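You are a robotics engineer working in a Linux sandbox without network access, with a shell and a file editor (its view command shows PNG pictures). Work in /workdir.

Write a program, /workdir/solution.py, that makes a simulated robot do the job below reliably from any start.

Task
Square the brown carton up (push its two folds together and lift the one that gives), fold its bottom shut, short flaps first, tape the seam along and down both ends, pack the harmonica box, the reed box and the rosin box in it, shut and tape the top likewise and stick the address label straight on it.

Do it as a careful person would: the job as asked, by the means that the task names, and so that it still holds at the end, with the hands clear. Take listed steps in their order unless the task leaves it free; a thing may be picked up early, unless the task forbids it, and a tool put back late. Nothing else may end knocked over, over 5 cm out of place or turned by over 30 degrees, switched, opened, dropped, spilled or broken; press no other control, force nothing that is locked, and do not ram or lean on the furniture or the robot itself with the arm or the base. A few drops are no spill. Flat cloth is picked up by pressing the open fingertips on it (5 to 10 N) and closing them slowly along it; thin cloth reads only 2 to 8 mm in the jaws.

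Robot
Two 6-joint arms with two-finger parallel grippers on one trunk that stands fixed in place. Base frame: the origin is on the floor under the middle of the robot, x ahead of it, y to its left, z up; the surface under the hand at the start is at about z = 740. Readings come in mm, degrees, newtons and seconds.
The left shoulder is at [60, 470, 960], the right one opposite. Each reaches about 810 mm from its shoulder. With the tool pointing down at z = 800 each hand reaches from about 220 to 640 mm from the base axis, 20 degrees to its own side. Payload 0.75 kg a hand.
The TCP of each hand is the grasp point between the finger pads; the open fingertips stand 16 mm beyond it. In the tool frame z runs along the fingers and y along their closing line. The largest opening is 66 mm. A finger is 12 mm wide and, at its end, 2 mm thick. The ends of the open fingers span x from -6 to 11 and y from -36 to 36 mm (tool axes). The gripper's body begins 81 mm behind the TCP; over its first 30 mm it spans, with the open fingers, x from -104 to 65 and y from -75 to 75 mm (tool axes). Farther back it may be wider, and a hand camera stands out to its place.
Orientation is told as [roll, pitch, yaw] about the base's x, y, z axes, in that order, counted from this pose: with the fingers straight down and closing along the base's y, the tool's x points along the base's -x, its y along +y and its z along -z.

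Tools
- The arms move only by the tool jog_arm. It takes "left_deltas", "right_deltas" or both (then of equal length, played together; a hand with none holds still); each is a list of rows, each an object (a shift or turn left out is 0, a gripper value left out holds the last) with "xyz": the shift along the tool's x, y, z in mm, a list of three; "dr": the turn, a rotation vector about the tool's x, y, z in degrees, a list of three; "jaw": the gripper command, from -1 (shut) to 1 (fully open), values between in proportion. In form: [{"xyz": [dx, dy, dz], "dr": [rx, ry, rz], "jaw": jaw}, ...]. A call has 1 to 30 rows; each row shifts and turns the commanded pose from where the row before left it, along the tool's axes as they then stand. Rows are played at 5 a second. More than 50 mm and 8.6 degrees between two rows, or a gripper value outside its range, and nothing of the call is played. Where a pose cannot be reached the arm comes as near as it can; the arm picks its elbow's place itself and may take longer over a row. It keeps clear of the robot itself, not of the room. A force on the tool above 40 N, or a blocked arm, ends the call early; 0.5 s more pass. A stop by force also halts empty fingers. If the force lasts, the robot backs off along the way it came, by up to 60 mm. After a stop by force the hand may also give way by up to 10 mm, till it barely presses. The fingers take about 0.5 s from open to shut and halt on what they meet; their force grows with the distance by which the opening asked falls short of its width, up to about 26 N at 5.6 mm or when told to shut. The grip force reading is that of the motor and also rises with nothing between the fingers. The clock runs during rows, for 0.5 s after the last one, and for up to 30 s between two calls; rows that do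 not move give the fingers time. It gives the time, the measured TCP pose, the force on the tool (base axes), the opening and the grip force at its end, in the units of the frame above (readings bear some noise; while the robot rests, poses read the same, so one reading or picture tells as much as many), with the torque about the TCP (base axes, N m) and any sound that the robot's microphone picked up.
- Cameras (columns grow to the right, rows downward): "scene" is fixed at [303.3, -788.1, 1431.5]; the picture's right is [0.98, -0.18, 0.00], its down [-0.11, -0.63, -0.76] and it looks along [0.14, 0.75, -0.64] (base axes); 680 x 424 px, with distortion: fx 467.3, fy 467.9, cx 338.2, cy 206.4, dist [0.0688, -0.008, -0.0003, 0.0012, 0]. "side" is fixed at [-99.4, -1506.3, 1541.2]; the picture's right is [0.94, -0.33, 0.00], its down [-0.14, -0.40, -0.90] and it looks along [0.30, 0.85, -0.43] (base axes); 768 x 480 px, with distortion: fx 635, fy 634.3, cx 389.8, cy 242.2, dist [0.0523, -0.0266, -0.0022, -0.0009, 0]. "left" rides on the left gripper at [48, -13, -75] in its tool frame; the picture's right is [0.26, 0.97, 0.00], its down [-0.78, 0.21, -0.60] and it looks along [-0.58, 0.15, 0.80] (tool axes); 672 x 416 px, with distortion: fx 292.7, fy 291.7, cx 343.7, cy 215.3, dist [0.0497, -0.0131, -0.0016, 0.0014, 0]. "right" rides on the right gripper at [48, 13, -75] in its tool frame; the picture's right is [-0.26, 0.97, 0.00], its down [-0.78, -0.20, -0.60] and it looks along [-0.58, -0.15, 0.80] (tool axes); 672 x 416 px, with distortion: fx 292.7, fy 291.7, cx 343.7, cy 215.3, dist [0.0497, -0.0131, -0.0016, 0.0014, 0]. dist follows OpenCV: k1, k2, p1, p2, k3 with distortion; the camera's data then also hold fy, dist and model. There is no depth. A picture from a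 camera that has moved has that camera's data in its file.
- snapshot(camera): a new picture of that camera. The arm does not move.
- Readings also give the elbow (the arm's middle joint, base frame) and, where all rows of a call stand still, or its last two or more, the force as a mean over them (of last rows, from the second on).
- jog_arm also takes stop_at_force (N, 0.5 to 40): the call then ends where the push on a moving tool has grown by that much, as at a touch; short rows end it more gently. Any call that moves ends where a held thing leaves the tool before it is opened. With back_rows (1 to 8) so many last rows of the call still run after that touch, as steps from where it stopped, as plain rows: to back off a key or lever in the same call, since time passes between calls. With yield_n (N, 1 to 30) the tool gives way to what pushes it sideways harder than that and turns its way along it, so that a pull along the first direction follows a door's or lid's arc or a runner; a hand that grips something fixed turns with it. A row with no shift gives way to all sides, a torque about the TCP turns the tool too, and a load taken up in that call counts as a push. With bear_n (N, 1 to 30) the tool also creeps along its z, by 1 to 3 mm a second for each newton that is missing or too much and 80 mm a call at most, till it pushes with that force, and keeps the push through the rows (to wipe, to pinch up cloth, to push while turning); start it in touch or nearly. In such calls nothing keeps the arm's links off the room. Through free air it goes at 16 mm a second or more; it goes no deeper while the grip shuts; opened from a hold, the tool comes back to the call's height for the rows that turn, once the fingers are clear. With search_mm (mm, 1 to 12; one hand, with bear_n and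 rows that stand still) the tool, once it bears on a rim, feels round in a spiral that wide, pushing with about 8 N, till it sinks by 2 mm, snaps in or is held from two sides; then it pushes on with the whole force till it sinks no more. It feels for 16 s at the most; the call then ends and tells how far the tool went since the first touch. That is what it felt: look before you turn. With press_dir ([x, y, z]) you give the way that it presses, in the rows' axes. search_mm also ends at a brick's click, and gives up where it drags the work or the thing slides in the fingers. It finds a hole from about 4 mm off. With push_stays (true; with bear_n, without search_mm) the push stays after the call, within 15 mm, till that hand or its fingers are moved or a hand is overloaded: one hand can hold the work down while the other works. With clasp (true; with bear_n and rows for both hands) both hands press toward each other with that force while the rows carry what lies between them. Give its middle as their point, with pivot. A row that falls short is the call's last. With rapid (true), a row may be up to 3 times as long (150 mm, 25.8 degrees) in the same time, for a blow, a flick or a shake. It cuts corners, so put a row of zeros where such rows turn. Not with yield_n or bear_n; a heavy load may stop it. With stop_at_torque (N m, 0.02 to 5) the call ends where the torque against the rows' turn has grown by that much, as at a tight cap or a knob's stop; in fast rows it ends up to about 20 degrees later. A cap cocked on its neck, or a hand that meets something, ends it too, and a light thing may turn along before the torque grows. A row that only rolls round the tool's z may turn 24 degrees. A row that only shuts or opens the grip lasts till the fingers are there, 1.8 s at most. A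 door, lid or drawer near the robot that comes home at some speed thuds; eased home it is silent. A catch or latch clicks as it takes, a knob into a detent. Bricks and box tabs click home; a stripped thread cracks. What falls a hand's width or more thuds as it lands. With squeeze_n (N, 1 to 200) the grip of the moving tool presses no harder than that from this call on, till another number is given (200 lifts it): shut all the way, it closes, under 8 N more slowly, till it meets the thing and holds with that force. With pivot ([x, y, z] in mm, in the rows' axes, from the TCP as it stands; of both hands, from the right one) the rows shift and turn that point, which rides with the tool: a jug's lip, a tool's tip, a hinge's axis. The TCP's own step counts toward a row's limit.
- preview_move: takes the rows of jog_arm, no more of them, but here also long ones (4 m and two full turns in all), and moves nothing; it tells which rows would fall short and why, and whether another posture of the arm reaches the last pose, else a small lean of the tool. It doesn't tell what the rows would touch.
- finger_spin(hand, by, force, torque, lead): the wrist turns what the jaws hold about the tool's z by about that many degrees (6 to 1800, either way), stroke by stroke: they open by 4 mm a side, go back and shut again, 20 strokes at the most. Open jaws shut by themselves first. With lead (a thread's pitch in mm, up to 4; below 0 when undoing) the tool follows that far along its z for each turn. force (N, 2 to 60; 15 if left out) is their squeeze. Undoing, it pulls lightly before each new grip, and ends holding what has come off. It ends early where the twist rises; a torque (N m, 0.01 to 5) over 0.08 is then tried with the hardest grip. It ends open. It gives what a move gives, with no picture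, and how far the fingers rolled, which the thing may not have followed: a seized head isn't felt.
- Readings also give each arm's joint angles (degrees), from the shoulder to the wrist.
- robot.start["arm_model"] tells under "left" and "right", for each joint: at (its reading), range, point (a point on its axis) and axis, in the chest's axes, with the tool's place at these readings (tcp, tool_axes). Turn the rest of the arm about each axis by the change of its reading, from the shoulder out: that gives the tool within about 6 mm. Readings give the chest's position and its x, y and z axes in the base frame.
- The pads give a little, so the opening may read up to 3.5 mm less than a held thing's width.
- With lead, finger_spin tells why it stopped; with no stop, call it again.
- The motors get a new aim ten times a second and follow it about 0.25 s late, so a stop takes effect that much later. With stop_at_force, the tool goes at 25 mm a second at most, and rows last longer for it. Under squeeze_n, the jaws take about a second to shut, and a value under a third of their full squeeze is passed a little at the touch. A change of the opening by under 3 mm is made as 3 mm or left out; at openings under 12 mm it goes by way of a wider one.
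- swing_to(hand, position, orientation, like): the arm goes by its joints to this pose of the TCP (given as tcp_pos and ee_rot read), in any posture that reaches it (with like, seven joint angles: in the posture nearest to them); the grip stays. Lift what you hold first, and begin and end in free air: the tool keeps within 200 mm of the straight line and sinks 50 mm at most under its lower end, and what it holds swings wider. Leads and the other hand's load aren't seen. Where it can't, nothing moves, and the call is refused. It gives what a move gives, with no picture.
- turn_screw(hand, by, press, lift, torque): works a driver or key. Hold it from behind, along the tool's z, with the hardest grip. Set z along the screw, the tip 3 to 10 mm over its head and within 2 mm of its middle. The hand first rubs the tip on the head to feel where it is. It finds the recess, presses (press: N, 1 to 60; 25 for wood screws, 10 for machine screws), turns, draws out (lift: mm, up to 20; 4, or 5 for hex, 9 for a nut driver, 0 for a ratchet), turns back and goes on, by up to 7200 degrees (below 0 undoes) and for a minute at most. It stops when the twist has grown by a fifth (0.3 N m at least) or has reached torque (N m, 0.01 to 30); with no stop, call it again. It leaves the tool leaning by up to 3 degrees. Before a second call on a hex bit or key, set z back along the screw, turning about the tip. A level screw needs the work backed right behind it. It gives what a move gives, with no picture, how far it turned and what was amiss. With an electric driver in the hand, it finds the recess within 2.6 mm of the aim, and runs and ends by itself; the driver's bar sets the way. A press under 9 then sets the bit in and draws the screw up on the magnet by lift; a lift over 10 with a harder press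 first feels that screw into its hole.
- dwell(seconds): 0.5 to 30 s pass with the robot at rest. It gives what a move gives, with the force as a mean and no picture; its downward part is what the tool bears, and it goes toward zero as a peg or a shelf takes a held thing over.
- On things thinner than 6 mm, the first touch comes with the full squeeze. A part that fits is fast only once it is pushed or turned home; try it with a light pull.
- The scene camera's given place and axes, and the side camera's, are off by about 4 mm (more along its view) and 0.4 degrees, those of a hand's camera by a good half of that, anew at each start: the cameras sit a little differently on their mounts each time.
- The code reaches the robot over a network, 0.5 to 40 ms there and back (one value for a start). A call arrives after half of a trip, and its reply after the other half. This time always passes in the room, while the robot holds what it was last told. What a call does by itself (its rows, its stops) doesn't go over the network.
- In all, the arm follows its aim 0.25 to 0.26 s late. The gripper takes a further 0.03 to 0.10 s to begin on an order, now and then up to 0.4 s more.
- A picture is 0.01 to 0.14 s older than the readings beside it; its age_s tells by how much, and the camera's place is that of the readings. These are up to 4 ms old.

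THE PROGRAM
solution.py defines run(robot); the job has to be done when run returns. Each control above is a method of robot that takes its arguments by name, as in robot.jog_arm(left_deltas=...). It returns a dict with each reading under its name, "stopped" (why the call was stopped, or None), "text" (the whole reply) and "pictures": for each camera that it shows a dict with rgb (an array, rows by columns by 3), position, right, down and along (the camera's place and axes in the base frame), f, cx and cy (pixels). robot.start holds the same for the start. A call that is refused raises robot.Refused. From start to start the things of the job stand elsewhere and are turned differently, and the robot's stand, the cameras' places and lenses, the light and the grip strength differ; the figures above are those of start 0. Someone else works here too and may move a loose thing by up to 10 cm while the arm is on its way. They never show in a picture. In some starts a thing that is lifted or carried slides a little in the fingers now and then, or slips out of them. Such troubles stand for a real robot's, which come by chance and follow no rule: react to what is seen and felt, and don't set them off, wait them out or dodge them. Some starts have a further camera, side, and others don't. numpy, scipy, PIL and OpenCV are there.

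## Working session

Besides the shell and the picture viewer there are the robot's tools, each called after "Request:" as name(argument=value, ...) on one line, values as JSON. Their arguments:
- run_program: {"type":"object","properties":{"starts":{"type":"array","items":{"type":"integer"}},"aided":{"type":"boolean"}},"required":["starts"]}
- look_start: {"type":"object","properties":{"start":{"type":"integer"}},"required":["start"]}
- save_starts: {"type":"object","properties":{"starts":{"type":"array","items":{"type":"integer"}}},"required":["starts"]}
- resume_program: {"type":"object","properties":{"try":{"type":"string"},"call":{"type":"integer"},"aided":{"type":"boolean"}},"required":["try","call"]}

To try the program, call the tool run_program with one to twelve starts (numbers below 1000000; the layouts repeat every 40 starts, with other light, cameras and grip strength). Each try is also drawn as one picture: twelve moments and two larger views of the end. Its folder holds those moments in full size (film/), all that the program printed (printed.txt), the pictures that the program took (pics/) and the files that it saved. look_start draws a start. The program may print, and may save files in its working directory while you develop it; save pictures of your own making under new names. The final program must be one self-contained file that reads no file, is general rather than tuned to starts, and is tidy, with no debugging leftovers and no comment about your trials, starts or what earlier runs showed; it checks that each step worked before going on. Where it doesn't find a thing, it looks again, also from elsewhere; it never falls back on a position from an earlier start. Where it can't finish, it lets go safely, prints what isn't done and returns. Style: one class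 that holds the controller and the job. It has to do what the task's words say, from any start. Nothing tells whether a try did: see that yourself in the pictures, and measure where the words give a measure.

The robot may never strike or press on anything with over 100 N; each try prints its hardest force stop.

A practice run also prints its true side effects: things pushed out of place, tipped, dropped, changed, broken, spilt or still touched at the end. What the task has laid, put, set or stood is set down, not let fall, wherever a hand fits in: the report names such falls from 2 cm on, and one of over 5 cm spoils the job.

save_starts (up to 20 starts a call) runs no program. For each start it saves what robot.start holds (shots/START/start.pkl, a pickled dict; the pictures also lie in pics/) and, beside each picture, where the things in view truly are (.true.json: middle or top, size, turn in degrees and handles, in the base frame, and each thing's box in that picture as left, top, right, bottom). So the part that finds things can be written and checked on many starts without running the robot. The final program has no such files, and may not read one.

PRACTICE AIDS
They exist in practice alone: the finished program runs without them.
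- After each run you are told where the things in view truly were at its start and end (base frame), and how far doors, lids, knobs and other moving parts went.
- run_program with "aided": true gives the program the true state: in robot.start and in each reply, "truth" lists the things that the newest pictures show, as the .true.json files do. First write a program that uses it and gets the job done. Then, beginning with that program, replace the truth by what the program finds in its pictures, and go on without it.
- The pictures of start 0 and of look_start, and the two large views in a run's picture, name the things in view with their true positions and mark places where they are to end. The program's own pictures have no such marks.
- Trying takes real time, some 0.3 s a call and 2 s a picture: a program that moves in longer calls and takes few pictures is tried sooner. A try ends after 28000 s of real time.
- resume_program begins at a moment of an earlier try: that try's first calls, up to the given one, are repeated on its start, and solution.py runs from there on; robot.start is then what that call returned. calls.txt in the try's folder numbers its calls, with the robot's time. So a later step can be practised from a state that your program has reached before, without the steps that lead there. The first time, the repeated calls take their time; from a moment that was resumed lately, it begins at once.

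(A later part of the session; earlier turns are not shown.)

```bash
cd /workdir/work/src; cat 50_square.py 52_stand.py 55_clasp.py 58_pack.py 60_fold.py
```

```text
    # ---- Squaring the carton

    def square_up(self, over=138):
        """Pushes the carton's two folds together, lifts the one that gives, and bends the creases so that they stay square."""
        carton = self.things["carton"]
        fold, angle = placed(carton.frame, LEFT_FOLD), 0 if carton.shape is flat_shape else carton.extras[0]

        def follow(step=8, **ways):
            self.follow({hand: [placed(fold, pose) for pose in poses] for hand, poses in ways.items()}, step=step)

        def ready(hand, way, options=((),)):
            return self.ready_one(hand, lambda *option: [placed(fold, pose) for pose in way(*option)], options, ignore=("carton",))[1]

        self.grip({LEFT: 0, RIGHT: 0})
        roll, = ready(LEFT, stopping, [(90,), (-90,)])
        if angle < 9:
            ready(RIGHT, poking)
            self.confirm("carton")
            follow(6, left=[stop(roll, 0, 0, 12)], right=[poke(0, 0, 10, -4)])
            self.confirm("carton")
            self.hope_for(tube_shape, extras=(15,))
            self.touch_table(LEFT, 4)
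            self.touch_table(RIGHT, 4.5)
            follow(6, left=[stop(roll, 0)], right=[poke(0, 0)])
            self.show("in")
            angles = [0, 4, 8, 16, 25, 35, 45, 55, 65, 55, 45, 35, 25]
            pushes = np.interp(angles, (8, 25), (1.2, 0.3))
            follow(left=[stop(roll, push) for push in pushes[:9]], right=[poke(*step) for step in zip(angles, pushes)][:9])
            self.show("65")
            follow(left=[stop(roll, push) for push in pushes[9:]], right=[poke(*step) for step in zip(angles, pushes)][9:])
            follow(right=[poke(25, 0, 20, 8), poke(25, 0, 30, 60)])
            self.show("poked")
            angle = 14
        else:
            follow(6, left=[stop(roll, 0, 0, 12), stop(roll)])
        self.grip({RIGHT: OPENING})
        twist, = ready(RIGHT, lambda roll: forking(roll, angle), [(90,), (-90,)])
        follow(20, right=[fork(twist, angle, 0, 0, 25, 8)])
        follow(right=[fork(twist, angle, 0, 0, 0, 3), *[fork(twist, a) for a in np.linspace(angle, 70, 10)[1:]]])
        self.show("70")
        follow(left=[stop(roll, 0, 0, 0, 12), stop(roll, 0, SHIFT, 0, 10)], right=[fork(twist, 70), fork(twist, 70, SHIFT)])
        follow(right=[fork(twist, a, SHIFT) for a in (76, 82, 87)])
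        for _ in range(3):
            pushed = (self.miss(LEFT) @ fold[1])[1] + 2
            lead = pushed - (self.miss(RIGHT) @ fold[1])[1]
            follow(right=[fork(twist, 87, SHIFT - lead)])
        self.show("87")
        follow(10, left=[stop(roll, 0, SHIFT, 30, 20), stop(roll, 0, SHIFT, 90, 70)],
               right=[fork(twist, 92, SHIFT - lead), fork(twist, 100, SHIFT - (lead + pushed) / 2)])
        self.travel(LEFT, REST)
        angles = np.linspace(104, over, 10)
        slides = [SHIFT - pushed + max(0, 170 * (cos(110) - cos(a))) for a in angles]
        self.hoped = [thing(tube_shape, "brown", placed(carton.frame, level(slides[-1], 0, 0, 0)), (a,)) for a in (90, 60, 15)]
        follow(6, right=[fork(twist, *step) for step in zip(angles, slides)])
        self.show("over")
        for _ in range(2):
            self.call("dwell", seconds=30)
        self.show("dwelt")
        follow(right=[*[fork(twist, a, slides[-1]) for a in np.linspace(over, 88, 10)], fork(twist, 88, slides[-1], 0, 20, 45)])
        self.show("free")
        self.review()

    def touch_table(self, hand, depth):
        """With the fingertips aimed depth into the table: takes the height at which they rest as the table's."""
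        self.note("touch", hand, self.miss(hand)[2] - depth)
        self.shift[hand] = self.shift[hand] - np.clip(self.miss(hand)[2] - depth, -2, 2) * UP

    def stand_up(self):
        """Takes the lying tube by its upper near flap and stands it at the taping place, that end up."""
        tube, place = placed(self.things["carton"].frame, TUBE), self.taping_place()
        swing = turn_between(tube[1], place[1])[2]

        def tipped(pitch, lift):
            """The tube pitched up over its far lower edge, which is drawn to its place on the way."""
            late = max(pitch, 60)
            frame = tube[1] @ rz((late - 60) / 30 * swing)
            first = tube[0] + tube[1] @ vec(85 * cos(self.things["carton"].extras[0]), -TALL, 0)
            last = place[0] + frame @ (vec(0, -BREADTH, 0) + rx(90 - late) @ vec(0, 2 * BREADTH, 2 * TALL))
            axes = frame @ rx(90 - pitch)
            centre = first + min(pitch / 50, 1) * (last - first) - axes @ vec(0, BREADTH, TALL)
            return vec(*centre[:2], TABLE + BREADTH * cos(pitch) + TALL * sin(pitch) + lift), axes

        track = [tipped(*step) for step in zip((0, 10, 20, 30, 40, 50, 60, 68, 76, 84, 90), (0, 2, 3, 4, 6, 8, 8, 5, 4, 3, 0))]

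        def way(*hold):
            return [on_tube(track[0], *hold, 50), *[on_tube(box, *hold) for box in track], on_tube(track[-1], *hold, 50)]

        self.grip({LEFT: 48})
        poses, _ = self.ready_one(LEFT, way, TUBE_HOLDS, ignore=("carton",))
        self.confirm("carton", LEFT)
        self.go(LEFT, poses[1], step=10)
        self.grip({LEFT: 0})
        self.check_grip(LEFT, "flap", 3)
        self.hope_for(upturned_shape, shifted(place, (TALL + WALL) * UP), (0,) * 4)
        self.show("pinched")
        self.go(LEFT, *poses[2:-1], step=10, angle=3)
        self.grip({LEFT: 40})
        self.go(LEFT, poses[-1], step=10)
        self.show("free")
        self.review()

    # ---- Moving the whole carton

    def tow(self, place):
        """Slides the open carton to place, holding it by a long flap."""
        carton = self.things["carton"]
        track = between(carton.frame, level(*place[0][:2], carton.frame[0][2], yaw_of(place)), 4)

        def way(side, *hold):
            steps = [(track[0], 45), *[(top, 0) for top in track], (track[-1], 45)]
            return [on_flap(top, side, carton.extras[1 + side], *hold, back) for top, back in steps]

        tilts = (85, 75, 62) if carton.extras[3] > 75 else (50, 40, 25)
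        self.grip({LEFT: 36})
        poses, _ = self.ready_one(LEFT, way, itertools.product((-1, 1), tilts, (0, 180)), ignore=("carton",))
        self.confirm("carton")
        self.go(LEFT, poses[1], step=8)
        self.grip({LEFT: 0})
        self.check_grip(LEFT, "flap", 3)
        self.hope_for(frame=track[-1])
        self.go(LEFT, *poses[2:-1], step=8, angle=3, hold=1)
        self.settle({LEFT: poses[-2]}, axes=(1, 1, 0))
        self.show("towed")
        self.go(LEFT, poses[-2], hold=1)
        self.grip({LEFT: 36})
        self.go(LEFT, poses[-1], step=10)
        self.review()

    def turn_over(self):
        """Lifts the taped carton between the finger pads, rolls it over and sets it down at the packing place."""
        place = self.packing_place()
        top = self.things["carton"].frame
        goal = level(max(place[0][0] + 15, self.edge + BREADTH + 5), -90, top[0][2], yaw_of(place))
        if any(apart(top, goal) > (50, 14)):
            self.drag("carton", goal, [vec(95, y, 1) for y in (45, -45)], HANDS)
        top = self.things["carton"].frame
        swing = turn_between(top[1], place[1])[2]
        first, last = top[0] - 72 * UP, place[0] + 72 * UP
        aloft = vec(*(first + last)[:2] / 2, TABLE + 240)
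        steps = [(first + 15 * UP, 0, 25), (first, 0, 4), (first, 0, 0), (first + 90 * UP, 0, 0),
                 *[(aloft, over, 0) for over in np.linspace(0, 180, 9)], *[(last + up * UP, 180, 0) for up in (100, 15, -2)],
                 (last, 180, 6), (last + 15 * UP, 180, 25)]

        def clasp(hand, box, tilt, off):
            inward = vec(-SIDE[hand], 0, 0)
            pose = touching(-(LENGTH + off) * inward, lean(90 + 90 * SIDE[hand], tilt, 180), inward)
            return pressing(hand, placed(box, pose), (0 if off else 12) * box[1] @ inward)

        def way(hand, sense, skew):
            return [clasp(hand, (middle, top[1] @ rz(swing * over / 180) @ rx(sense * over + skew)), 90 - 12 * cos(over), off) for middle, over, off in steps]

        self.grip({hand: OPENING for hand in HANDS})
        ways, _ = self.ready(way, {hand: [(0,), (18,), (-18,)] for hand in HANDS}, [(1,), (-1,)], ignore=("carton",))
        self.confirm("carton")
        self.follow(part(ways, 1, 3), step=6)
        self.hope_for(upright_shape, shifted(place, UPRIGHT * UP), (0,) * 4)
        self.show("clasp")
        self.follow(part(ways, 3, -2), step=9, angle=4)
        self.show("carried")
        self.follow(part(ways, -2), step=6)
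        self.review()

    # ---- Moving the small boxes

    def plan_carry(self, name, frame, routes):
        """The best way to take a small box at frame and set it down along one of routes, lists of its poses; or None."""
        _, width, height = self.things[name].extras
        opening = min(OPENING, width + 16)
        for hand in HANDS:
            plans = []
            for tilt, roll in itertools.product((0, 12, -12, 22, -22, 40, -40), (0, 180)):
                grasp = tip_at((0, 0, 8 - height / 2), lean(0, tilt, roll))
                tool = placed(frame, grasp)
                first, path = self.rate(hand, [shifted(tool, 70 * UP), tool], (name,), opening)
                if first > 0:
                    fingers = self.balls(hand, path[1], opening)[:2 * len(FINGER)]
                    first = min(first, 2 * room_between(fingers, self.obstacles("table", name)) + 12)
                for route in routes if first > 0 else ():
                    second, later = self.rate(hand, [placed(pose, grasp) for pose in route], (name,), width + 10)
                    if second > 0:
                        plans.append(SimpleNamespace(merit=min(first, second) + 0.05 * (first + second), hand=hand, grasp=grasp,
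                                                     opening=opening, first=path[0], later=later[0], route=route))
            if plans:
                return max(plans, key=lambda plan: plan.merit)
        return None

    def draw_near(self, name, routes):
        """Drags a small box that no hand can take to a place at which one can."""
        box = self.things[name]
        start, (length, width, height) = box.frame, box.extras
        spots = [vec(x * (length / 2 - 9), y * (width / 2 - 9), height / 2) for x in (0, 1, -1) for y in (0, 1, -1)]
        obstacles = self.obstacles("table", name)
        least = min(room_between(footprint(box, start), obstacles), 5) - 2
        for by in sorted(itertools.product(range(-160, 161, 20), repeat=2), key=lambda by: math.hypot(*by))[1:]:
            goal = shifted(start, (*by, 0))
            if (goal[0][0] > self.edge + 25 and all(room_between(footprint(box, frame), obstacles) > least for frame in between(start, goal, 8))
                    and getattr(self.plan_carry(name, goal, routes), "merit", 0) > 8):
                for spot, hand in itertools.product(spots, HANDS):
                    if self.best_score(hand, lambda *hold: self.dragging(hand, start, goal, spot, *hold), DRAG_HOLDS, ignore=(name,)) > 0:
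                        self.clear_for(hand)
                        return self.drag(name, goal, [spot], (hand,))
        raise RuntimeError(f"no hand finds a way to move the {name}")

    def carry(self, name, routes):
        """Takes a small box and sets it down along the best of routes, lists of its poses."""
        self.handled = name
        for _ in range(3):
            plan = self.plan_carry(name, self.things[name].frame, routes)
            if plan:
                break
            self.draw_near(name, routes)
        else:
            raise RuntimeError(f"the {name} doesn't come within reach")
        hand, (length, width, _) = plan.hand, self.things[name].extras
        self.note(name, hand, plan.grasp[1][:, 2], "score %.0f" % plan.merit)
        self.clear_for(hand)
        self.grip({hand: OPENING})
        self.travel(hand, plan.first)
        above = shifted(placed(self.confirm(name, hand), plan.grasp), 28 * UP)
        self.go(hand, above)
        tool = placed(self.confirm(name, hand), plan.grasp)
        self.grip({hand: plan.opening})
        self.settle({hand: shifted(tool, 28 * UP)})
        self.nudge(hand, -28 * UP, step=8)
        self.grip({hand: 0}, squeeze_n=10)
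        self.show("gripped")
        self.take(hand, name, width, plan.grasp, vec(*[(x * (length - width), 0, 0, width / 2) for x in (-0.5, 0, 0.5)]))
        self.go(hand, shifted(tool, 70 * UP), step=10)
        self.travel(hand, plan.later)
        self.set_down(hand, plan.route, width + 8)

    def check_grip(self, hand, name, width):
        if not max(width - 6, 0.6) < self.gap(hand) < width + 4:
            raise RuntimeError(f"the {name} isn't in the {hand} hand")

    def check_hold(self, hand):
        if self.gap(hand) < 12:
            raise RuntimeError(f"the {self.holds[hand]} has slipped from the {hand} hand")

    def take(self, hand, name, width, grasp, balls, weight=0):
        """Checks that a hand holds a thing, which is these balls in its own frame, and from now on counts it as its load."""
        self.check_grip(hand, name, width)
        inside = seen_from(grasp, ORIGIN)
        self.holds[hand], self.grasp[hand], self.load[hand] = name, grasp, carried(inside, balls)
        self.burden[hand] = weight, inside[0]
        del self.room[name]

    def set_down(self, hand, route, opening):
        """Takes what a hand holds along route, a list of its poses, lets go of it and comes back the same way."""
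        name = self.holds[hand]
        poses = [placed(pose, self.grasp[hand]) for pose in route]
        self.check_hold(hand)
        self.settle({hand: poses[0]})
        poses = [shifted(pose, self.goal(hand)[0] - poses[0][0]) for pose in poses]
        self.go(hand, *poses[1:-1], shifted(poses[-1], 10 * UP), step=12)
        self.go(hand, poses[-1], step=4)
        self.check_hold(hand)
        self.show("down")
        self.unload(hand)
        self.go(hand, poses[-1], hold=1)
        self.grip({hand: opening}, squeeze_n=200)
        self.register(name, moved(self.things[name], level(*route[-1][0], yaw_of(route[-1]))))
        self.handled = None
        self.go(hand, *poses[-2::-1], step=12)
        self.grip({hand: OPENING})

    def unload(self, hand):
        self.holds[hand], self.load[hand], self.burden[hand] = None, np.zeros((0, 4)), (0, np.zeros(3))

    def pack(self, name):
        """Sets a box into the carton: the two long ones side by side in its middle, the small one on them."""
        top = self.things["carton"].frame
        side = {"reed box": 1, "harmonica box": -1, "rosin box": 0}[name]
        floor = -95 if side else max(self.things[other].extras[2] for other in ITEMS if other != name) - 96
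        _, width, height = self.things[name].extras
        rest = floor + width / 2 * sin(15 * abs(side)) + height / 2 * cos(15 * side)
        steps = [(0, 135, 0), (0, 20, 0), (0, rest + 35, 0), (28, rest + 27, 15), (28, rest, 15)]
        self.room["carton"] = blocks(top, *[((s * (LENGTH - 2), 0, -8), (4, 2 * BREADTH, 188)) for s in (1, -1)],
                                     *[((0, s * (BREADTH - 2), -8), (2 * LENGTH, 4, 188)) for s in (1, -1)])
        self.carry(name, [[placed(top, (vec(0, y * side, z), rx(roll * side) @ rz(about))) for y, z, roll in steps] for about in (0, 180)])
        self.register("carton", self.things["carton"])
        self.handled = name
        if not self.is_packed(name):
            raise RuntimeError(f"the {name} isn't in the carton")
        self.handled = None

    def is_packed(self, name):
        """Looks into the open carton, and tells whether a small box is in it."""
        top = self.things["carton"].frame
        view = self.look(LEFT, top[0] - 75 * UP, itertools.product((yaw_of(top), yaw_of(top) + 180), (0, 8), (350, 400)))
        points = carried(top, lattice(range(-110, 111, 5), range(-75, 76, 5), (-65,)))[:, :3]
        shown = sample(likeness(view, ITEM_COLOURS[name]), project(view, self.eye(view), points)[None]) > 0.3
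        self.note("inside", name, 25 * shown.sum())
        if 25 * shown.sum() < 700:
            return False
        self.room.pop(name, None)
        self.done.add(f"pack the {name}")
        return True

    # ---- Folding the flaps

    def fold_short(self, over=150):
        """Folds in both short flaps, so far and for so long that they spring back to level."""
        top = self.things["carton"].frame

        def push(hand, tilt, roll, angle, back=0):
            end = SIDE[hand]
            normal = vec(end * cos(angle), 0, sin(angle))
            point = vec(end * 120, 0, -3.5) + 64 * vec(-end * sin(angle), 0, cos(angle)) + (3.5 + back) * normal
            tool = lean(90 + 90 * end, np.interp(angle, (0, 50, 95, 150), (tilt, 42, 42, 8)), roll)
            return placed(top, touching(point, tool, -normal))

        def way(*hold):
            return [shifted(push(*hold, 0, 15), 45 * UP), push(*hold, 0, 12), *[push(*hold, a) for a in np.linspace(0, over, 10)],
                    push(*hold, 120, 5), push(*hold, 95, 10), backed(push(*hold, 90, 30), 70)]

        self.grip({hand: 0 for hand in HANDS})
        ways, _ = self.ready(way, {hand: list(itertools.product((42, 30), (0, 180))) for hand in HANDS}, ignore=("carton",))
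        self.confirm("carton")
        for flaps in ((0, 90, 0, 90), (0, 90, 0, 0), (0, 0, 0, 90)):
            self.hope_for(extras=flaps)
        self.follow(part(ways, 1, -3), step=8)
        for seconds in (4, 8, 16):
            self.settle({hand: ways[hand][-4] for hand in HANDS})
            self.call("dwell", seconds=seconds)
        self.show("dwelt")
        self.follow(part(ways, -3), step=12)
        self.review()

    def fold_long(self, side, angle=80):
        """Takes a long flap by its left edge and turns it in, pressing the carton on the table meanwhile."""
        top, flaps = self.things["carton"].frame, self.things["carton"].extras.copy()
        angles = np.linspace(flaps[1 + side], angle, 9)

        def way(*hold):
            steps = [(angles[0], 55), *[(a, 0) for a in angles], (0.75 * angle, 0), (0.5 * angle, 0), (0.5 * angle, 55)]
            return [on_flap(top, side, a, *hold, back) for a, back in steps]

        self.grip({LEFT: 36})
        poses, _ = self.ready_one(LEFT, way, itertools.product((85, 75), (0, 180)), ignore=("carton",))
        self.confirm("carton")
        self.go(LEFT, poses[1], step=8)
        self.grip({LEFT: 0})
        self.check_grip(LEFT, "flap", 3)
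        flaps[1 + side] = 38
        self.hope_for(extras=flaps)
        self.show("pinched")
        forces = np.interp(angles, (0, 20, 45, 80), (8, 9, 5, 2.5))
        self.go(LEFT, *[pressing(LEFT, pose, -force * UP, (0, 0, 0)) for pose, force in zip(poses[1:], forces)], step=6, hold=3)
        self.show("folded")
        self.go(LEFT, *poses[-3:-1], step=8)
        self.grip({LEFT: 36})
        self.go(LEFT, poses[-1], step=10)
        self.review()

    def hold_shut(self, force=14):
        """Presses the near long flap down with the right hand, then both with the open left fingers astride the seam."""
        top = self.things["carton"].frame

        def helper(tilt, roll, angle, back=0):
            normal = vec(0, -cos(angle), sin(angle))
            point = vec(70, 1.75 - BREADTH, 0) + 58 * vec(0, sin(angle), cos(angle)) + (1.75 + back) * normal
            return placed(top, touching(point, lean(90, tilt, roll), -normal))

        def press(tilt, roll, height):
            return placed(top, tip_at((-75, np.interp(height, (5, 52), (-3, 13)), 2 + height), lean(0, tilt, roll)))

        def way(hand, *hold):
            if hand == LEFT:
                return [press(*hold, 95)] * 6 + [press(*hold, height) for height in (52, 25, 0)]
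            return [shifted(helper(*hold, 30, 20), 35 * UP), *[helper(*hold, a) for a in (35, 50, 65, 78, 88, 88, 88, 88)]]

        self.grip({LEFT: OPENING, RIGHT: 0})
        ways, holds = self.ready(way, {LEFT: list(itertools.product((35, 45), (0, 180))),
                                       RIGHT: list(itertools.product((25, 40), (0, 180)))}, ignore=("carton",))
        self.confirm("carton")
        for angle in (90, 53):
            self.hope_for(extras=(angle, 90, angle, 90))
        self.follow(part(ways, 1, 6), step=8)
        self.settle({RIGHT: ways[RIGHT][5]})
        self.show("near")
        self.things["carton"].extras[0] = 88
        top = self.glance("carton")
        poses = way(LEFT, *holds[LEFT])
        self.go(LEFT, *poses[6:], step=8)
        self.go(LEFT, pressing(LEFT, poses[-1], -force * UP), step=6)
        self.show("both")
        self.nudge(RIGHT, 60 * UP)
        self.things["carton"].extras[:] = 90
        return self.glance("carton")
```

```bash
cd /workdir/work/src; cat 70_tape.py 80_label.py 90_job.py
```

```text
    # ---- Taping

    def take_gun(self, grasp):
        """Takes the gun, which lies on its side, by its handle."""
        self.handled, gun = "gun", self.things["gun"].frame
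        self.grip({RIGHT: OPENING})
        self.ready_one(RIGHT, lambda: [shifted(placed(gun, grasp), up * UP) for up in (80, 0)], ignore=("gun",), gap=50)
        self.go(RIGHT, shifted(placed(self.confirm("gun", RIGHT), grasp), 35 * UP))
        gun = self.confirm("gun", RIGHT)
        tool = placed(gun, grasp)
        self.grip({RIGHT: 50})
        self.go(RIGHT, tool, step=8)
        self.settle({RIGHT: tool})
        self.grip({RIGHT: 0}, squeeze_n=200)
        self.take(RIGHT, "gun", 23, seen_from(gun, self.pose(RIGHT)), GUN, 4.5)
        self.go(RIGHT, shifted(tool, 30 * UP), shifted(tool, 110 * UP), step=8)
        self.show("lifted", ("scene",))

    def put_back(self, hand, place=None):
        """Lays what a hand holds where it was taken from, or at place."""
        route = [shifted(place or self.things[self.holds[hand]].frame, up * UP) for up in (90, 45, 0)]
        self.ready_one(hand, lambda: [placed(pose, self.grasp[hand]) for pose in route[:2]])
        self.set_down(hand, route, min(self.gap(hand) + 28, OPENING))

    def move_gun(self, place):
        self.take_gun(self.moving_grasp(self.things["gun"].frame, place) or MOVING_GRASPS[0])
        self.put_back(RIGHT, place)
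        self.confirm("gun", RIGHT)

    def steady(self, top):
        """Presses the shut left fingertips on the far flap, so that the carton stays in place. Gives the pose above that spot."""
        def way(*hold):
            return [placed(top, tip_at((-10, 60 + height / 2, 2 + height), lean(*hold))) for height in (40, 0)]

        self.grip({LEFT: 0})
        (above, on), _ = self.ready_one(LEFT, way, itertools.product((-45, -60, -75), (50, 60), (0, 180)), ignore=("carton",))
        self.go(LEFT, on, pressing(LEFT, on, -12 * UP), step=6)
        return above

    def tape(self):
        """Holds the flaps shut with the left hand, and tapes up the right end, along the seam and down the left end."""
        top = self.hold_shut()
        self.take_gun(TAPING_GRASP)
        score, path = self.rate(RIGHT, [pose for stretch in taping(top, self.grasp[RIGHT]) for pose in stretch], ("carton",))
        self.note("taping score", score)
        if score < 0:
            raise RuntimeError("the gun doesn't reach along the seam")
        self.travel(RIGHT, path[0])
        for force in (5, 6.5, 8):
            grasp = self.in_hand(RIGHT, (5, 1, 5, 1, 6, 1))
            start, first, second, cut = taping(self.glance("carton"), grasp, force)
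            self.go(RIGHT, start[0])
            self.settle({RIGHT: start[0]})
            self.heard = []
            self.go(RIGHT, *start[1:3], step=5, hold=2)
            self.show("on"); self.roller(top, grasp)
            self.go(RIGHT, start[3], step=6, hold=1)
            if "rip" in self.heard:
                break
            self.note("NO RIP")
            self.go(RIGHT, shifted(start[3], 30 * top[1][:, 0]), start[0], step=8)
        else:
            raise RuntimeError("the tape doesn't stick")
        self.go(RIGHT, *first, step=6)
        self.show("half"); self.roller(top, grasp)
        self.go(LEFT, shifted(self.pose(LEFT), 15 * UP), placed(top, tip_at((-130, 30, 60), lean(-10, 45, 0))), step=10)
        above = self.steady(top)
        self.go(RIGHT, *second, step=6)
        self.show("second"); self.roller(top, grasp)
        self.go(RIGHT, *cut, step=10)
        self.go(LEFT, above, step=10)
        self.put_back(RIGHT)
        self.review()
        self.check_tape()

    def check_tape(self):
        """Looks along the seam from both ends. Raises unless the flaps are shut and the tape runs down both ends."""
        carton = self.things["carton"]
        if min(carton.extras) < 75:
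            raise RuntimeError("the flaps have sprung open")
        for hand in HANDS:
            end, azimuth = SIDE[hand], yaw_of(carton.frame) + 90 + 90 * SIDE[hand]
            view = self.look(hand, carton.frame[0] + carton.frame[1] @ (end * 70, 0, 0),
                             [(azimuth + by, tilt, 300) for by in (0, -25, 25, -45, 45) for tilt in (40, 55)])
            for xs, zs in ((np.arange(10, 115, 5), (2,)), ((LENGTH,), np.arange(-32, -7, 4))):
                on, beside = (self.brownness(view, carried(carton.frame, lattice(end * vec(*xs), ys, zs))) for ys in ((-8, 8), (-55, 55)))
                self.note("tape", hand, np.percentile(on, (20, 50)) * 100, np.percentile(beside, (50, 90)) * 100)
                if np.percentile(on, 20) < np.median(beside) + 0.05:
                    raise RuntimeError(f"the tape is missing at the {hand} end")

    def brownness(self, view, balls):
        """How deep the colour is at these points: the tape's is deeper than the card's."""
        colours = sample(view.balanced, project(view, self.eye(view), balls[:, :3])[None])[0]
        return 1 - colours[:, 2] / (colours[:, 0] + 0.01)

    # ---- The label

    def label_holds(self, azimuths=(0,)):
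        """The ways to pinch the label, at the first of azimuths that has any, with room on the feeder and over the carton."""
        label, top = self.things["label"].frame, self.things["carton"].frame
        for azimuth in azimuths:
            holds = [(pinch, tilt) for roll in (90, -90) for pinch in [(-46, 0, azimuth, roll)] for tilt in (65, 55)
                     if self.best_score(LEFT, lambda: peeling(label, pinch, tilt), ignore=("label",), gap=22) > 3
                     and self.best_score(LEFT, lambda side: laying(top, pinch, side), [(1,), (-1,)], ignore=("carton",)) > 5]
            if holds:
                return holds
        return []

    def clear_feeder(self):
        """Drags the shut carton to where it leaves the left hand room in front of the feeder, if there is such a place."""
        carton = self.things["carton"]
        for by in sorted(itertools.product(range(-60, 61, 20), range(-120, 41, 20)), key=lambda by: math.hypot(*by)):
            goal = shifted(carton.frame, (*by, 0))
            rim = carried(goal, rim_of(LENGTH, BREADTH, (-50,)))
            self.register("carton", moved(carton, shifted(goal, (4, 8, 0))))
            fits = rim[:, 0].min() > max(self.edge - 45, 195) and room_between(rim, self.obstacles("carton", "table")) > 8 and self.label_holds()
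            self.register("carton", carton)
            if fits:
                return self.drag("carton", goal, [UP])

    def take_label(self):
        """Pinches the end of the label that overhangs the feeder, and peels it off."""
        label = self.locate("label", hands=(LEFT,)).frame
        if not self.label_holds():
            self.clear_feeder()
        self.clear_for(LEFT)
        self.grip({LEFT: 22})
        poses, (pinch, _) = self.ready_one(LEFT, lambda *hold: peeling(label, *hold), self.label_holds((0, -15, 15, -30)), ignore=("label",))
        self.go(LEFT, poses[1], step=8)
        self.settle({LEFT: poses[1]})
        self.nudge(LEFT, poses[2][0] - poses[1][0], step=6)
        self.show("at label", ("left",))
        self.grip({LEFT: 0}, squeeze_n=200)
        self.show("pinched", ("left",))
        self.go(LEFT, *poses[3:], step=6)
        self.holds[LEFT], self.grasp[LEFT] = "label", on_label(ORIGIN, pinch, 90)
        self.show("peeled", ("left", "scene"))

    def pinch_of(self, grasp):
        """The pinch by which the left hand holds the label, from its pose in the label's frame."""
        return *(grasp[0] + grasp[1] @ (2, 0, 16))[:2], heading(grasp[1][:, 2]), math.copysign(90, grasp[1][2, 1] * ROLL_SIGN)

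    def stick_label(self):
        """Lays the label lengthwise on a long flap, holds it there while the left hand lets go, and presses it down all over."""
        top, pinch = self.things["carton"].frame, self.pinch_of(self.grasp[LEFT])

        def dab(hold, x, height=0, force=0):
            return pressing(RIGHT, placed(top, tip_at((x, 43 * side, 2 + height), lean(*hold))), -force * UP)

        self.go(LEFT, shifted(self.goal(LEFT), (top[0][2] + 130 - self.goal(LEFT)[0][2]) * UP))
        poses, (side,) = self.ready_one(LEFT, lambda side: laying(top, pinch, side), [(1,), (-1,)], ignore=("carton",))
        self.look(RIGHT, self.pose(LEFT)[0] + 60 * self.pose(LEFT)[1][:, 2], itertools.product((yaw_of(top) + 180, yaw_of(top) + 135), (35, 48), (300,)))
        pinch = self.pinch_of(self.in_hand(LEFT, (6, 6, 8, 4, 10, 10)))
        self.note("pinch", vec(*pinch))
        top = self.confirm("carton")
        poses = laying(top, pinch, side)
        self.go(LEFT, poses[1])
        self.settle({LEFT: poses[1]})
        self.show("over", ("left", "scene", "right"))
        self.nudge(LEFT, poses[2][0] - poses[1][0], step=5)
        self.holds[LEFT] = None
        self.done.add("lay the label on")
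        self.grip({RIGHT: 0})
        _, hold = self.ready_one(RIGHT, lambda *hold: [dab(hold, 25, 50), dab(hold, 25)],
                                 itertools.product((90, 135, 180), (35,), (0, 90, -90, 180)), ignore=("carton",))
        self.go(RIGHT, dab(hold, 25), dab(hold, 25, force=6), step=6)
        self.show("pressed", ("left", "scene"))
        self.grip({LEFT: 10})
        self.go(LEFT, *poses[3:5], step=4)
        self.go(LEFT, poses[5])
        self.go(RIGHT, dab(hold, 25, 50))
        self.show("let go", ("left", "scene"))

    def press_label(self):
        """Finds the label on the carton, and dabs it down from its middle outward with the open right fingers."""
        top = self.things["carton"].frame
        label = self.locate("label on top", *[thing(label_shape, "white", placed(top, level(0, y, 3, 0))) for y in (43, -43)]).frame
        del self.room["label on top"]
        self.note("LABEL", seen_from(top, label)[0], yaw_of(seen_from(top, label)))

        def dab(hold, x, height=0, force=0):
            return pressing(RIGHT, placed(label, tip_at((x, 0, height), lean(*hold))), -force * UP)

        self.grip({RIGHT: 44})
        _, hold = self.ready_one(RIGHT, lambda *hold: [dab(hold, 0, 50), dab(hold, -50), dab(hold, 50)],
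                                 itertools.product((0, 180), (0, 15, 30), (0, 180)), ignore=("carton",))
        for gap, xs in ((44, (0, -17, -34, -50, 17, 34, 50)), (6, (42, 8, -25, -46))):
            self.grip({RIGHT: gap})
            for x in xs:
                self.go(RIGHT, dab(hold, x, 14), step=12)
                self.go(RIGHT, dab(hold, x), dab(hold, x, force=5), dab(hold, x), dab(hold, x, 14), step=6)
        self.go(RIGHT, dab(hold, x, 60))
        self.show("dabbed", ("left", "scene"))

    # ---- The job

    def next_step(self):
        """What is to be done next as the things were last seen: its name, a method and its arguments. None when all is done."""
        carton = self.things["carton"]
        if self.lies_flat():
            flat = self.squaring_place()
            if flat is None or self.gun_room(TAPING_GRASP) < 3:
                return "move the gun aside", self.move_gun_aside
            zones = self.zones(flat)
            for name in ITEMS:
                if room_between(footprint(self.things[name], self.things[name].frame), zones) < 0:
                    return f"put the {name} aside", self.park, name, zones
            if flat is not carton.frame:
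                return "slide the flat carton clear", self.slide_flat, flat
        if self.lies_flat() or carton.shape is tube_shape and carton.extras[0] < 80:
            return "square the carton", self.square_up
        if carton.shape is tube_shape:
            return "stand the carton up", self.stand_up
        end = "top" if carton.shape is upright_shape else "bottom"
        if f"tape the {end}" not in self.done:
            return self.closing_step(end)
        if end == "bottom":
            return "turn the carton over", self.turn_over
        if "lay the label on" not in self.done:
            return ("lay the label on", self.stick_label) if self.holds[LEFT] else ("take the label", self.take_label)
        if "press the label down" not in self.done:
            return "press the label down", self.press_label
        if any(apart(self.things["gun"].frame, self.home) > (20, 12)):
            return "put the gun back", self.move_gun, self.home
        return None

    def closing_step(self, end):
        """The next step with the carton standing and this end of it up."""
        carton = self.things["carton"]
        near, right, far, left = carton.extras
        place = self.packing_place() if end == "top" and min(near, far) < 22 else self.taping_place()
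        if any(apart(carton.frame, place) > (35, 9)) and min(near, far) < 75:
            return f"move the carton for work on its {end}", self.tow, place
        for name in ITEMS:
            if end == "top" and f"pack the {name}" not in self.done:
                return f"pack the {name}", self.pack, name
        if min(right, left) < 75:
            return f"fold the short {end} flaps", self.fold_short
        for name, side, angle in (("far", 1, far), ("near", -1, near)):
            if angle < 22:
                return f"fold the {name} {end} flap", self.fold_long, side
        if self.gun_room(TAPING_GRASP) < 1:
            return "move the gun aside", self.move_gun_aside
        return f"tape the {end}", self.tape

    def work(self):
        """Takes step after step. After one has failed it lets go, looks afresh and goes on from what it sees."""
        tried, step = [], ("look the table over", self.survey)
        while step:
            name, method, *arguments = step
            if tried.count(name) == (12 if method == self.recover else 4):
                raise RuntimeError(f"it didn't manage to {name}")
            tried.append(name)
            self.stage(name)
            try:
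                method(*arguments)
                self.done.add(name)
                step = self.next_step()
            except RuntimeError as trouble:
                print(f"Couldn't {name}: {trouble}.")
                self.note("TROUBLE", trouble)
                step = ("recover", self.recover) if self.home else step

    def recover(self):
        """Lets go, and looks for the carton and for the thing that was being handled."""
        self.let_go()
        self.review()
        name, carton = self.handled, self.things["carton"]
        if name == "gun":
            self.locate(name, hands=(RIGHT,))
        elif name and not (carton.shape is upright_shape and max(carton.extras) < 20 and self.is_packed(name)):
            self.locate(name, *[small_box(name, self.things[name].frame, height) for height in ITEMS[name][::-1]], hands=(LEFT,))
        self.handled = None

    def let_go(self):
        """Takes the hands off the work, and puts back the gun or the box that they hold."""
        for hand in HANDS[::-1]:
            name, pose = self.holds[hand], self.pose(hand)
            if name and name != "label":
                self.grip({hand: 0})
                if self.gap(hand) < 12:
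                    under = placed(pose, seen_from(self.grasp[hand], ORIGIN))
                    self.register(name, moved(self.things[name], level(*under[0][:2], self.things[name].frame[0][2], yaw_of(under))))
                    self.unload(hand)
            if not self.holds[hand] and self.gap(hand) < 56:
                self.grip({hand: self.gap(hand) + 10}, squeeze_n=200)
            for away in (shifted(backed(pose, 40), 30 * UP), shifted(pose, 40 * UP), backed(pose, 30)):
                if self.chain({hand: [away]}, self.aimed, 8, 5):
                    self.go(hand, away, step=8)
                    break
        for hand in HANDS:
            if self.holds[hand] not in (None, "label"):
                self.put_back(hand)

    def finish(self):
        """Does the job and takes the hands away. Where it can't finish, it lets go and tells what isn't done."""
        try:
            self.work()
        except RuntimeError as trouble:
            print(f"Giving up, as {trouble}. Not done: {', '.join(step for step in JOB if step not in self.done)}.")
            with contextlib.suppress(RuntimeError):
                self.let_go()
        for hand in HANDS:
            with contextlib.suppress(RuntimeError):
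                self.travel(hand, REST)


def run(robot):
    Packer(robot).finish()
```

```bash
cd /workdir/work; cat dev.py dry.py dryall build.sh case.py sec ed.py pic.py
```

```text
import sys,os,pickle,time,traceback,glob
sys.path.insert(0,'/workdir/work')
os.system('cat %s/*.py > job_copy.py'%os.environ.get('SRC','/workdir/work/src')); sys.path.insert(0,os.getcwd())
from job_copy import *
import job_copy
np.set_printoptions(suppress=True,linewidth=200,precision=1)
LOG=open('log.txt','w')
def log(*a): print(*a,file=LOG,flush=True)
def fr(p): return '(%.0f,%.0f,%.0f)'%(*p[0][:2],yaw_of(p)) if p else 'NONE'
TN={'gun':'blue tape gun','label':'address label','carton':'brown carton'}
def true_frame(T,name,like):
    """true frame and extras of a thing, given the truth and the thing as believed"""
    t=T.get(TN.get(name,name))
    if not t: return None
    c=vec(*t['centre']); near=lambda yaw,per:yaw_of(like.frame)+wrap(yaw-yaw_of(like.frame),per); z=like.frame[0][2]
    if name=='gun': return level(*c[:2],z,t['yaw']),()
    if name=='label': return level(*c[:2],z,near(t['yaw']+90,180)),()
    if name in ITEMS: return level(*c[:2],z,near(t['yaw'],180)),()
    now=lambda k:T.get(k,{}).get('now',np.nan)
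    if like.shape is flat_shape: return level(*(c+rz(t['yaw'])@vec(85,0,0))[:2],z,t['yaw']),()
    if like.shape is tube_shape: return level(*c[:2],z,t['yaw']),(np.nanmax([now('left wall'),now('right wall'),-1]),)
    yaw=near(t['yaw'],180); ax=rz(yaw); s=1 if (like.frame[0]-c)@ax[:,1]>0 else -1
    end='top' if like.shape is upright_shape else 'bottom'
    ab=('front','back')[::s]; lw=T.get('left wall') or T.get('left %s flap'%end); rw=T.get('right wall') or T.get('right %s flap'%end)
    lr=('left','right')
    if lw and (vec(*lw['centre'])-c)@ax[:,0]>0 or rw and (vec(*rw['centre'])-c)@ax[:,0]<0: lr=lr[::-1]
    return level(*(c+s*86.7*ax[:,1])[:2],z,yaw),tuple(now('%s %s flap'%(k,end)) for k in (ab[0],lr[1],ab[1],lr[0]))
class Dev(Packer):
    fix=True   # replace bad perception by the truth
    stop_at=None; quiet=False
    def __init__(s,robot,state=None):
        s.n=0; s.truth={}; s.k=0; s.ncase=0
        if state:
            super().__init__(FakeRobot(1)); s.robot=robot
            if not state.startswith('/'):
                r,n=state.split('/'); state=glob.glob(f'/workdir/runs/{r}*/{n}.pkl')[0]
            s.__dict__.update(pickle.load(open(state,'rb'))); s.resumed=True
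        else: super().__init__(robot); s.resumed=False
    def survey(s):
        if s.resumed: return
        t0=time.time(); super().survey(); log('SURVEY t=%.0f'%s.last['clock'],'edge',s.edge,s.end,'off',s.offset['left'],s.offset['right'],'real %.0f'%(time.time()-t0))
        for n,t in s.things.items(): s.compare('survey',n,t)
    def compare(s,tag,name,t):
        tf=true_frame(s.truth,name,t)
        if not tf: log('   ',tag,name,fr(t.frame),t.extras,'a%.2f'%t.agreement,'no truth'); return False
        e=vec(*(t.frame[0]-tf[0][0])[:2],wrap(yaw_of(t.frame)-yaw_of(tf[0]))); ee=t.extras-vec(*tf[1]); tr=s.truth[TN.get(name,name)]
        bad=np.abs(e).max()>7 or len(ee) and np.nanmax(np.abs(np.append(ee,0)))>9
        log('   ',tag,name,t.shape.__name__[:6] if name=='carton' else '',fr(tf[0]),vec(*tf[1]) if len(ee) else '','err',e,ee.round() if len(ee) else '','a%.2f'%t.agreement,'tilt',tr['tilt'],'BAD' if bad else '')
        if bad and s.fix: t.frame=tf[0]; t.extras=np.where(np.isnan(vec(*tf[1])),t.extras,vec(*tf[1]))
        return bad
    def save(s,name):
        d={k:v for k,v in s.__dict__.items() if k not in('robot','debug')}; d['last']={k:v for k,v in s.last.items() if k not in('pictures','truth')}
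        import copy
        d['things']={n:SimpleNamespace(**{**vars(t),'shape':None if n in ITEMS else t.shape}) for n,t in s.things.items()}
        pickle.dump(d,open(name+'.pkl','wb'))
    def stage(s,name):
        for n in ITEMS:
            if s.things[n].shape is None: s.things[n].shape=box_shape(ITEMS[n])
        s.k+=1; s.save('s%d'%s.k); log('== s%d #%d t=%.0f %s %s'%(s.k,s.n,s.last['clock'],time.strftime('%H:%M'),name))
        if s.stop_at and s.stop_at in name: raise SystemExit
    def call(s,name,**k):
        s.n+=1; r=super().call(name,**k)
        if r.get('stopped'): log('  STOP #%d'%s.n,r['stopped'][:160])
        for ln in r.get('text','').splitlines():
            if 'heard' in ln.lower() and 'rip' not in ln: log('  SOUND #%d'%s.n,ln[:200])
        if name=='snapshot': s.truth.update({t['name'].replace('brown carton ',''):t for t in r.get('truth',[])})
        return r
    def snap(s,camera):
        v=super().snap(camera); v.n=s.n; v.sum=int(v.rgb.sum()); return v
    def identify(s,guesses,views,*a,**k):
        s.ncase+=1
        case=dict(guesses=[{**vars(g),'shape':g.shape.__name__} for g in guesses],views=[{k:v for k,v in vars(v).items() if k in('camera','told','distortion','focal','centre','read','n','sum')} for v in views],
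                  cal={k:getattr(s,k) for k in('offset','shift','skew','grey')},truth=s.truth,name=s.seeking)
        pickle.dump(case,open('case%03d.pkl'%s.ncase,'wb'))
        r=super().identify(guesses,views,*a,**k); tag='case%d/%d'%(s.ncase,len(views))
        if r is None:
            log('   ',tag,s.seeking,'NOT FOUND')
            if s.fix:
                g=guesses[0]; r=thing(g.shape,g.colour,g.frame,g.extras); s.compare('guess',s.seeking,r)
        else: s.compare(tag,s.seeking,r)
        return r
    def locate(s,name,*a,**k): s.seeking=name; s.truth={}; return super().locate(name,*a,**k)
    def confirm(s,name,*a,**k): s.seeking=name; s.truth={}; return super().confirm(name,*a,**k)
    def note(s,*a): log('  ',*a)
    def say(s,tag='',hs=HANDS):
        log(tag,'#%d'%s.n,*['%s p%s e%s F%s g%.1f'%(h[0].upper(),s.pose(h)[0].round().astype(int),s.miss(h).round().astype(int),np.round(s.last[h+'_force']).astype(int),s.gap(h)) for h in hs])
    def show(s,tag='',cams=('scene',),hs=HANDS):
        s.truth={}
        for c in cams: s.call('snapshot',camera=c if c in s.skew else 'scene')
        s.say(tag,hs); T=s.truth; c=T.get('brown carton',{})
        log('     carton',c.get('centre'),c.get('yaw'),c.get('tilt'),' '.join('%s=%d'%(''.join(w[0] for w in k.split()),t['now']) for k,t in sorted(T.items()) if 'now' in t and t['now'] and k!='back wall'),
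            *[(k[:5],t['centre'],t['yaw'],t['tilt']) for k,t in T.items() if k.endswith(s.holds[LEFT] or '#') or k.endswith(s.holds[RIGHT] or '#')])
    def roller(s,top):
        p,R=s.pose(RIGHT); r=p+R@((ROLLER-s.grasp[RIGHT][0])@s.grasp[RIGHT][1]); log('     roller',(r-top[0])@top[1])
    def go_on(s):
        try: s.work(); log('FINISHED t=%.0f'%s.last['clock'])
        except SystemExit: log('STOPPED')
        except Exception: log('FAILED',traceback.format_exc()[-900:])
        s.show('end',('scene','side'))
class FakeRobot:
    Refused=KeyError
    def __init__(s,i=1): s.start=pickle.load(open(f'/workdir/shots/{i}/start.pkl','rb'))
def why(b,hand,poses,ignore=('carton',),other=None,gap=None,absent=()):
    out=[]
    if not all(inverse(hand,p) for p in poses): return 'unreach %s'%[(i,round(np.linalg.norm(p[0]-HAND*p[1][:,2]-SHOULDER[hand]))) for i,p in enumerate(poses) if not inverse(hand,p)]
    for first in inverse(hand,poses[0]):
        f=b.chain({hand:poses[1:]},{hand:first},60,15)
        if not f: out.append('jump'); continue
        P=np.array(f[0][hand]); names=list(b.room)
        cl={n:min(b.clearance(hand,q,[m for m in names if m!=n],None,False,gap) for q in P) for n in names if n not in ignore}
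        cl['self']=min(b.clearance(hand,q,names,None,False,gap) for q in P)-.01
        if other is not None: cl['other']=min(b.clearance(hand,q,names,other,False,gap) for q in P)
        n=min(cl,key=cl.get)
        out.append('q4 %d..%d q5 %d..%d q6 %d..%d q3>%d q2<%d %s %d first %d'%(P[:,3].min(),P[:,3].max(),P[:,4].min(),P[:,4].max(),P[:,5].min(),P[:,5].max(),P[:,2].min(),P[:,1].max(),n,cl[n],b.clearance(hand,first,absent,other,True,gap)))
    return out
def _ready(s,way,options,common=((),),**k):
    try: return Packer.ready(s,way,options,common,**k)
    except RuntimeError:
        for hand in options:
            kk={'ignore':(),'other':s.other_arm(hand) if len(options)==1 else None,**k}
            for o in sorted([(*c,*o) for c in common for o in options[hand]],key=lambda o:-s.rate(hand,way(hand,*o),**kk)[0])[:3]: s.note('WHY',hand,o,why(s,hand,way(hand,*o),**kk))
        raise
Dev.ready=_ready
class Dry(Dev):
    def call(s,name,**k):
        for h in HANDS:
            rows=k.get(h+'_deltas') or [{}]
            if 'jaw' in rows[-1]: s.last[h+'_finger_gap']=(rows[-1]['jaw']+1)*33
            q=s.aimed[h]-s.offset[h]; p,R=forward(h,q); s.last[h+'_joint angles']=np.insert(q,2,0); s.last[h+'_tcp_pos']=p
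            s.last[h+'_ee_rot']=Rotation.from_matrix(R@DOWN.T).as_euler('xyz',degrees=True)
        s.last['clock']+=k.get('seconds',.5)+.2*max(len(k.get(h+'_deltas',[])) for h in HANDS); s.n+=1
        return {'stopped':None}
    def swing(s,hand,target): s.aimed[hand]=target; return Packer.swing(s,hand,target)
    def note(s,*a):
        s.notes.append(' '.join(str(x) for x in a))
        if a[0]=='TROUBLE': raise Exception(a[1])
    def stage(s,name): s.notes.append('== '+name); s.at=name
    def show(s,*a,**k): pass
    def roller(s,*a): pass
    def snap(s,c): return SimpleNamespace(camera='scene',told=(vec(0,0,2000),DOWN),distortion=[0]*5,focal=vec(1,1),centre=vec(1,1),likeness={c:np.ones((4,4),np.float32) for c in HUES},balanced=np.ones((4,4,3),np.float32))
    def survey(s): pass
    def check_grip(s,*a): pass
    def touch_table(s,*a): pass
    def identify(s,guesses,views,*a,**k): return guesses[0]
import sys,os; os.makedirs('/tmp/dry%d'%os.getpid(),exist_ok=True); os.chdir('/tmp/dry%d'%os.getpid()); sys.path.insert(0,'/workdir/work')
from dev import *
L=pickle.load(open('/workdir/work/layouts.pkl','rb'))
def setup(i,cls=Dry):
    b=cls(FakeRobot(i)); b.notes=[]; l=L[i]; f='/workdir/work/surv_%d.pkl'%i
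    if os.path.exists(f):
        d=pickle.load(open(f,'rb')); l={**l,**d['frames']}; b.edge=d['edge']; b.room['clutter']=d['room']['clutter']
    else:
        b.edge=min(l['edge'],295)-3; b.room['clutter']=block((b.edge+440+200,-280,880),(400,480,280))
    b.end=max(l['left'],385); b.home=l['gun']
    b.register('carton',thing(flat_shape,'brown',level(*l['carton'][0][:2],TABLE,yaw_of(l['carton']))))
    b.register('gun',thing(gun_shape,'blue',l['gun'])); b.register('label',thing(label_shape,'white',l['label']))
    for n in ITEMS: b.register(n,thing(box_shape(ITEMS[n]),ITEM_COLOURS[n],l[n]))
    for h in HANDS: b.aimed[h]=REST.copy()
    b.call('x')
    return b
if __name__=='__main__':
  for i in eval(sys.argv[1]):
    t0=time.time(); b=setup(i)
    try: b.work(); r='OK'
    except Exception as e: r='FAIL at %s: %s'%(b.at,e)+('' if type(e) is Exception else traceback.format_exc()[-600:])
    sc=[int(n.split('score ')[1].split('.')[0]) for n in b.notes if 'score ' in n]
    print(i,r,'t=%.0f calls %d cpu %.0f'%(b.last['clock'],b.n,time.time()-t0),'min score',min(sc or [0]),flush=True)
    if len(sys.argv)>2: print('\n'.join(b.notes))
    elif r!='OK': print('\n'.join('     '+n[:230] for n in b.notes[-7:] if 'WHY' in n))
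#!/bin/bash
cd /workdir/work; export OMP_NUM_THREADS=1 OPENBLAS_NUM_THREADS=1
(python3 dry.py "list(${1:-range(40)})[::2]" > /tmp/d1.txt 2>&1 & python3 dry.py "list(${1:-range(40)})[1::2]" > /tmp/d2.txt 2>&1; wait)
cat /tmp/d1.txt /tmp/d2.txt | grep " OK " | awk '{printf "%s(%s) ",$1,$NF}'; echo; cat /tmp/d1.txt /tmp/d2.txt | grep -v "^Couldn\| OK \|^$" | cut -c1-220
#!/bin/bash
cat /workdir/work/src/*.py > /workdir/work/job.py
from dry import *
from mont import mont
from PIL import Image
def load(run,start,k):
    d=f'/workdir/runs/{run}_start{start}'; c=pickle.load(open(d+'/case%03d.pkl'%k,'rb')); b=Packer(FakeRobot(start%40)); b.__dict__.update(c['cal']); V=[]
    for v in c['views']:
        v=SimpleNamespace(**v)
        snaps=[int(l.split()[0]) for l in open(d+'/calls.txt') if 'snapshot' in l]; pics=[f for f in sorted(glob.glob(d+'/pics/*.png'),key=lambda f:int(f.split('/')[-1].split('_')[0])) if '/000_' not in f]
        k0=min(range(len(snaps)),key=lambda k:abs(snaps[k]-v.n))-(len(snaps)-len(pics))
        for f in [pics[k] for k in sorted(range(len(pics)),key=lambda k:abs(k-k0)) if v.camera in pics[k]]:
            v.rgb=np.array(Image.open(f).convert('RGB'))
            if not hasattr(v,'sum') or v.sum==int(v.rgb.sum()): break
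        b.balance(v); V.append(v)
    G=[]
    for g in c['guesses']:
        sh=box_shape(ITEMS[c['name']]) if c['name'] in ITEMS else globals()[g['shape']]; G.append(thing(sh,g['colour'],g['frame'],g['extras']))
    return b,V,G,c
def draw(b,V,scale=1,cols=2,out='/workdir/work/c1.png',crop=0,like=None):
    matches,_,(solids,eyes)=b.debug; ims=[]
    for k in range(len(V)):
        im=V[k].balanced*150 if not like else np.dstack([likeness(V[k],like)*200]*3)
        im=cv2.resize(np.clip(im,0,255).astype(np.uint8),None,fx=2,fy=2); 
        im[cv2.resize(V[k].hidden,None,fx=2,fy=2)>0,2]+=40
        for s in solids:
            i,j,sh=outline(s,eyes[k],4/V[k].focal[0]); C=np.vstack(s)
            if len(i):
                for u in project(V[k],eyes[k],C[i]+sh*(C[j]-C[i])): cv2.circle(im,tuple(np.clip(2*u+.5,-99,9999).round().astype(int).tolist()),0,(0,255,0),-1)
        for t,v,i,j,sh,px,o in matches:
            if v==k:
                for u in px: cv2.circle(im,tuple((2*u+.5).round().astype(int).tolist()),1,(255,0,255),-1)
        if crop:
            u=np.clip(2*project(V[k],eyes[k],np.vstack(solids[0]).mean(0)[None])[0],crop,np.array(im.shape[1::-1])-crop).astype(int); im=im[u[1]-crop:u[1]+crop,u[0]-crop:u[0]+crop]
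        ims.append(im)
    mont(ims,cols,out,scale/2)
if __name__=='__main__':
    b,V,G,c=load(sys.argv[1],int(sys.argv[2]),int(sys.argv[3])); g=G[0]; tf=true_frame(c['truth'],c['name'],g); print(fr(g.frame),g.extras,tf and (fr(tf[0]),tf[1]))
    b.fit([g],V); print(fr(g.frame),g.extras,g.agreement); draw(b,V,float(sys.argv[4]),len(V) if len(V)<4 else 2,crop=int(sys.argv[5]))
#!/bin/bash
# sec run start pattern : the log sections whose header matches
awk -v p="$3" '/^== /{on=($0~p)} on' /workdir/runs/$1_start$2/log.txt | grep -v "chosen" | sed 's/brown carton //g' | awk '/^     carton/{sub(/^ +carton/," |"); printf "%s",$0; next}{printf "\n%s",$0}' | sed 's/\.0\([],) ]\)/\1/g; s/  */ /g' | cut -c1-${4:-220}
def sub(f,a,b,n=1):
    p='/workdir/work/src/'+f; s=open(p).read(); assert a in s,(f,a); open(p,'w').write(s.replace(a,b) if n==0 else s.replace(a,b,n))
def cut(f,a,b,new=''):
    """replaces from a up to (not including) b"""
    p='/workdir/work/src/'+f; s=open(p).read(); i=s.index(a); j=s.index(b,i) if b else len(s); open(p,'w').write(s[:i]+new+s[j:])
import sys,glob,os;sys.path.insert(0,'/workdir/work')
from mont import *
def pics(run,start):
    d=f'/workdir/runs/{run}_start{start}'
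    snaps=[int(l.split()[0]) for l in open(d+'/calls.txt') if 'snapshot' in l]
    P=[f for f in sorted(glob.glob(d+'/pics/*.png'),key=lambda f:int(f.split('/')[-1].split('_')[0])) if '/000_' not in f]
    return dict(zip(snaps[len(snaps)-len(P):],P)) if len(P)<=len(snaps) else dict(zip(snaps,P[len(P)-len(snaps):]))
def get(run,start,n,cam):
    P=pics(run,start); return P[max(k for k in P if k<=n and cam in os.path.basename(P[k]))]
if __name__=='__main__':
    # pic.py cols scale crop|- run:start:call:cam ...
    I=[];N=[]
    for a in sys.argv[4:]:
        run,start,ns,cam=a.split(':')[:4]
        for n in ns.split(','):
            i=Image.open(get(run,start,int(n),cam)).convert('RGB'); crop=(a.split(':')+[sys.argv[3]])[4]
            I.append(i if crop=='-' else i.crop([int(v) for v in crop.split(',')])); N.append(f'{start}:{n}')
    mont(I,int(sys.argv[1]),'/workdir/work/c1.png',float(sys.argv[2]),N)
```

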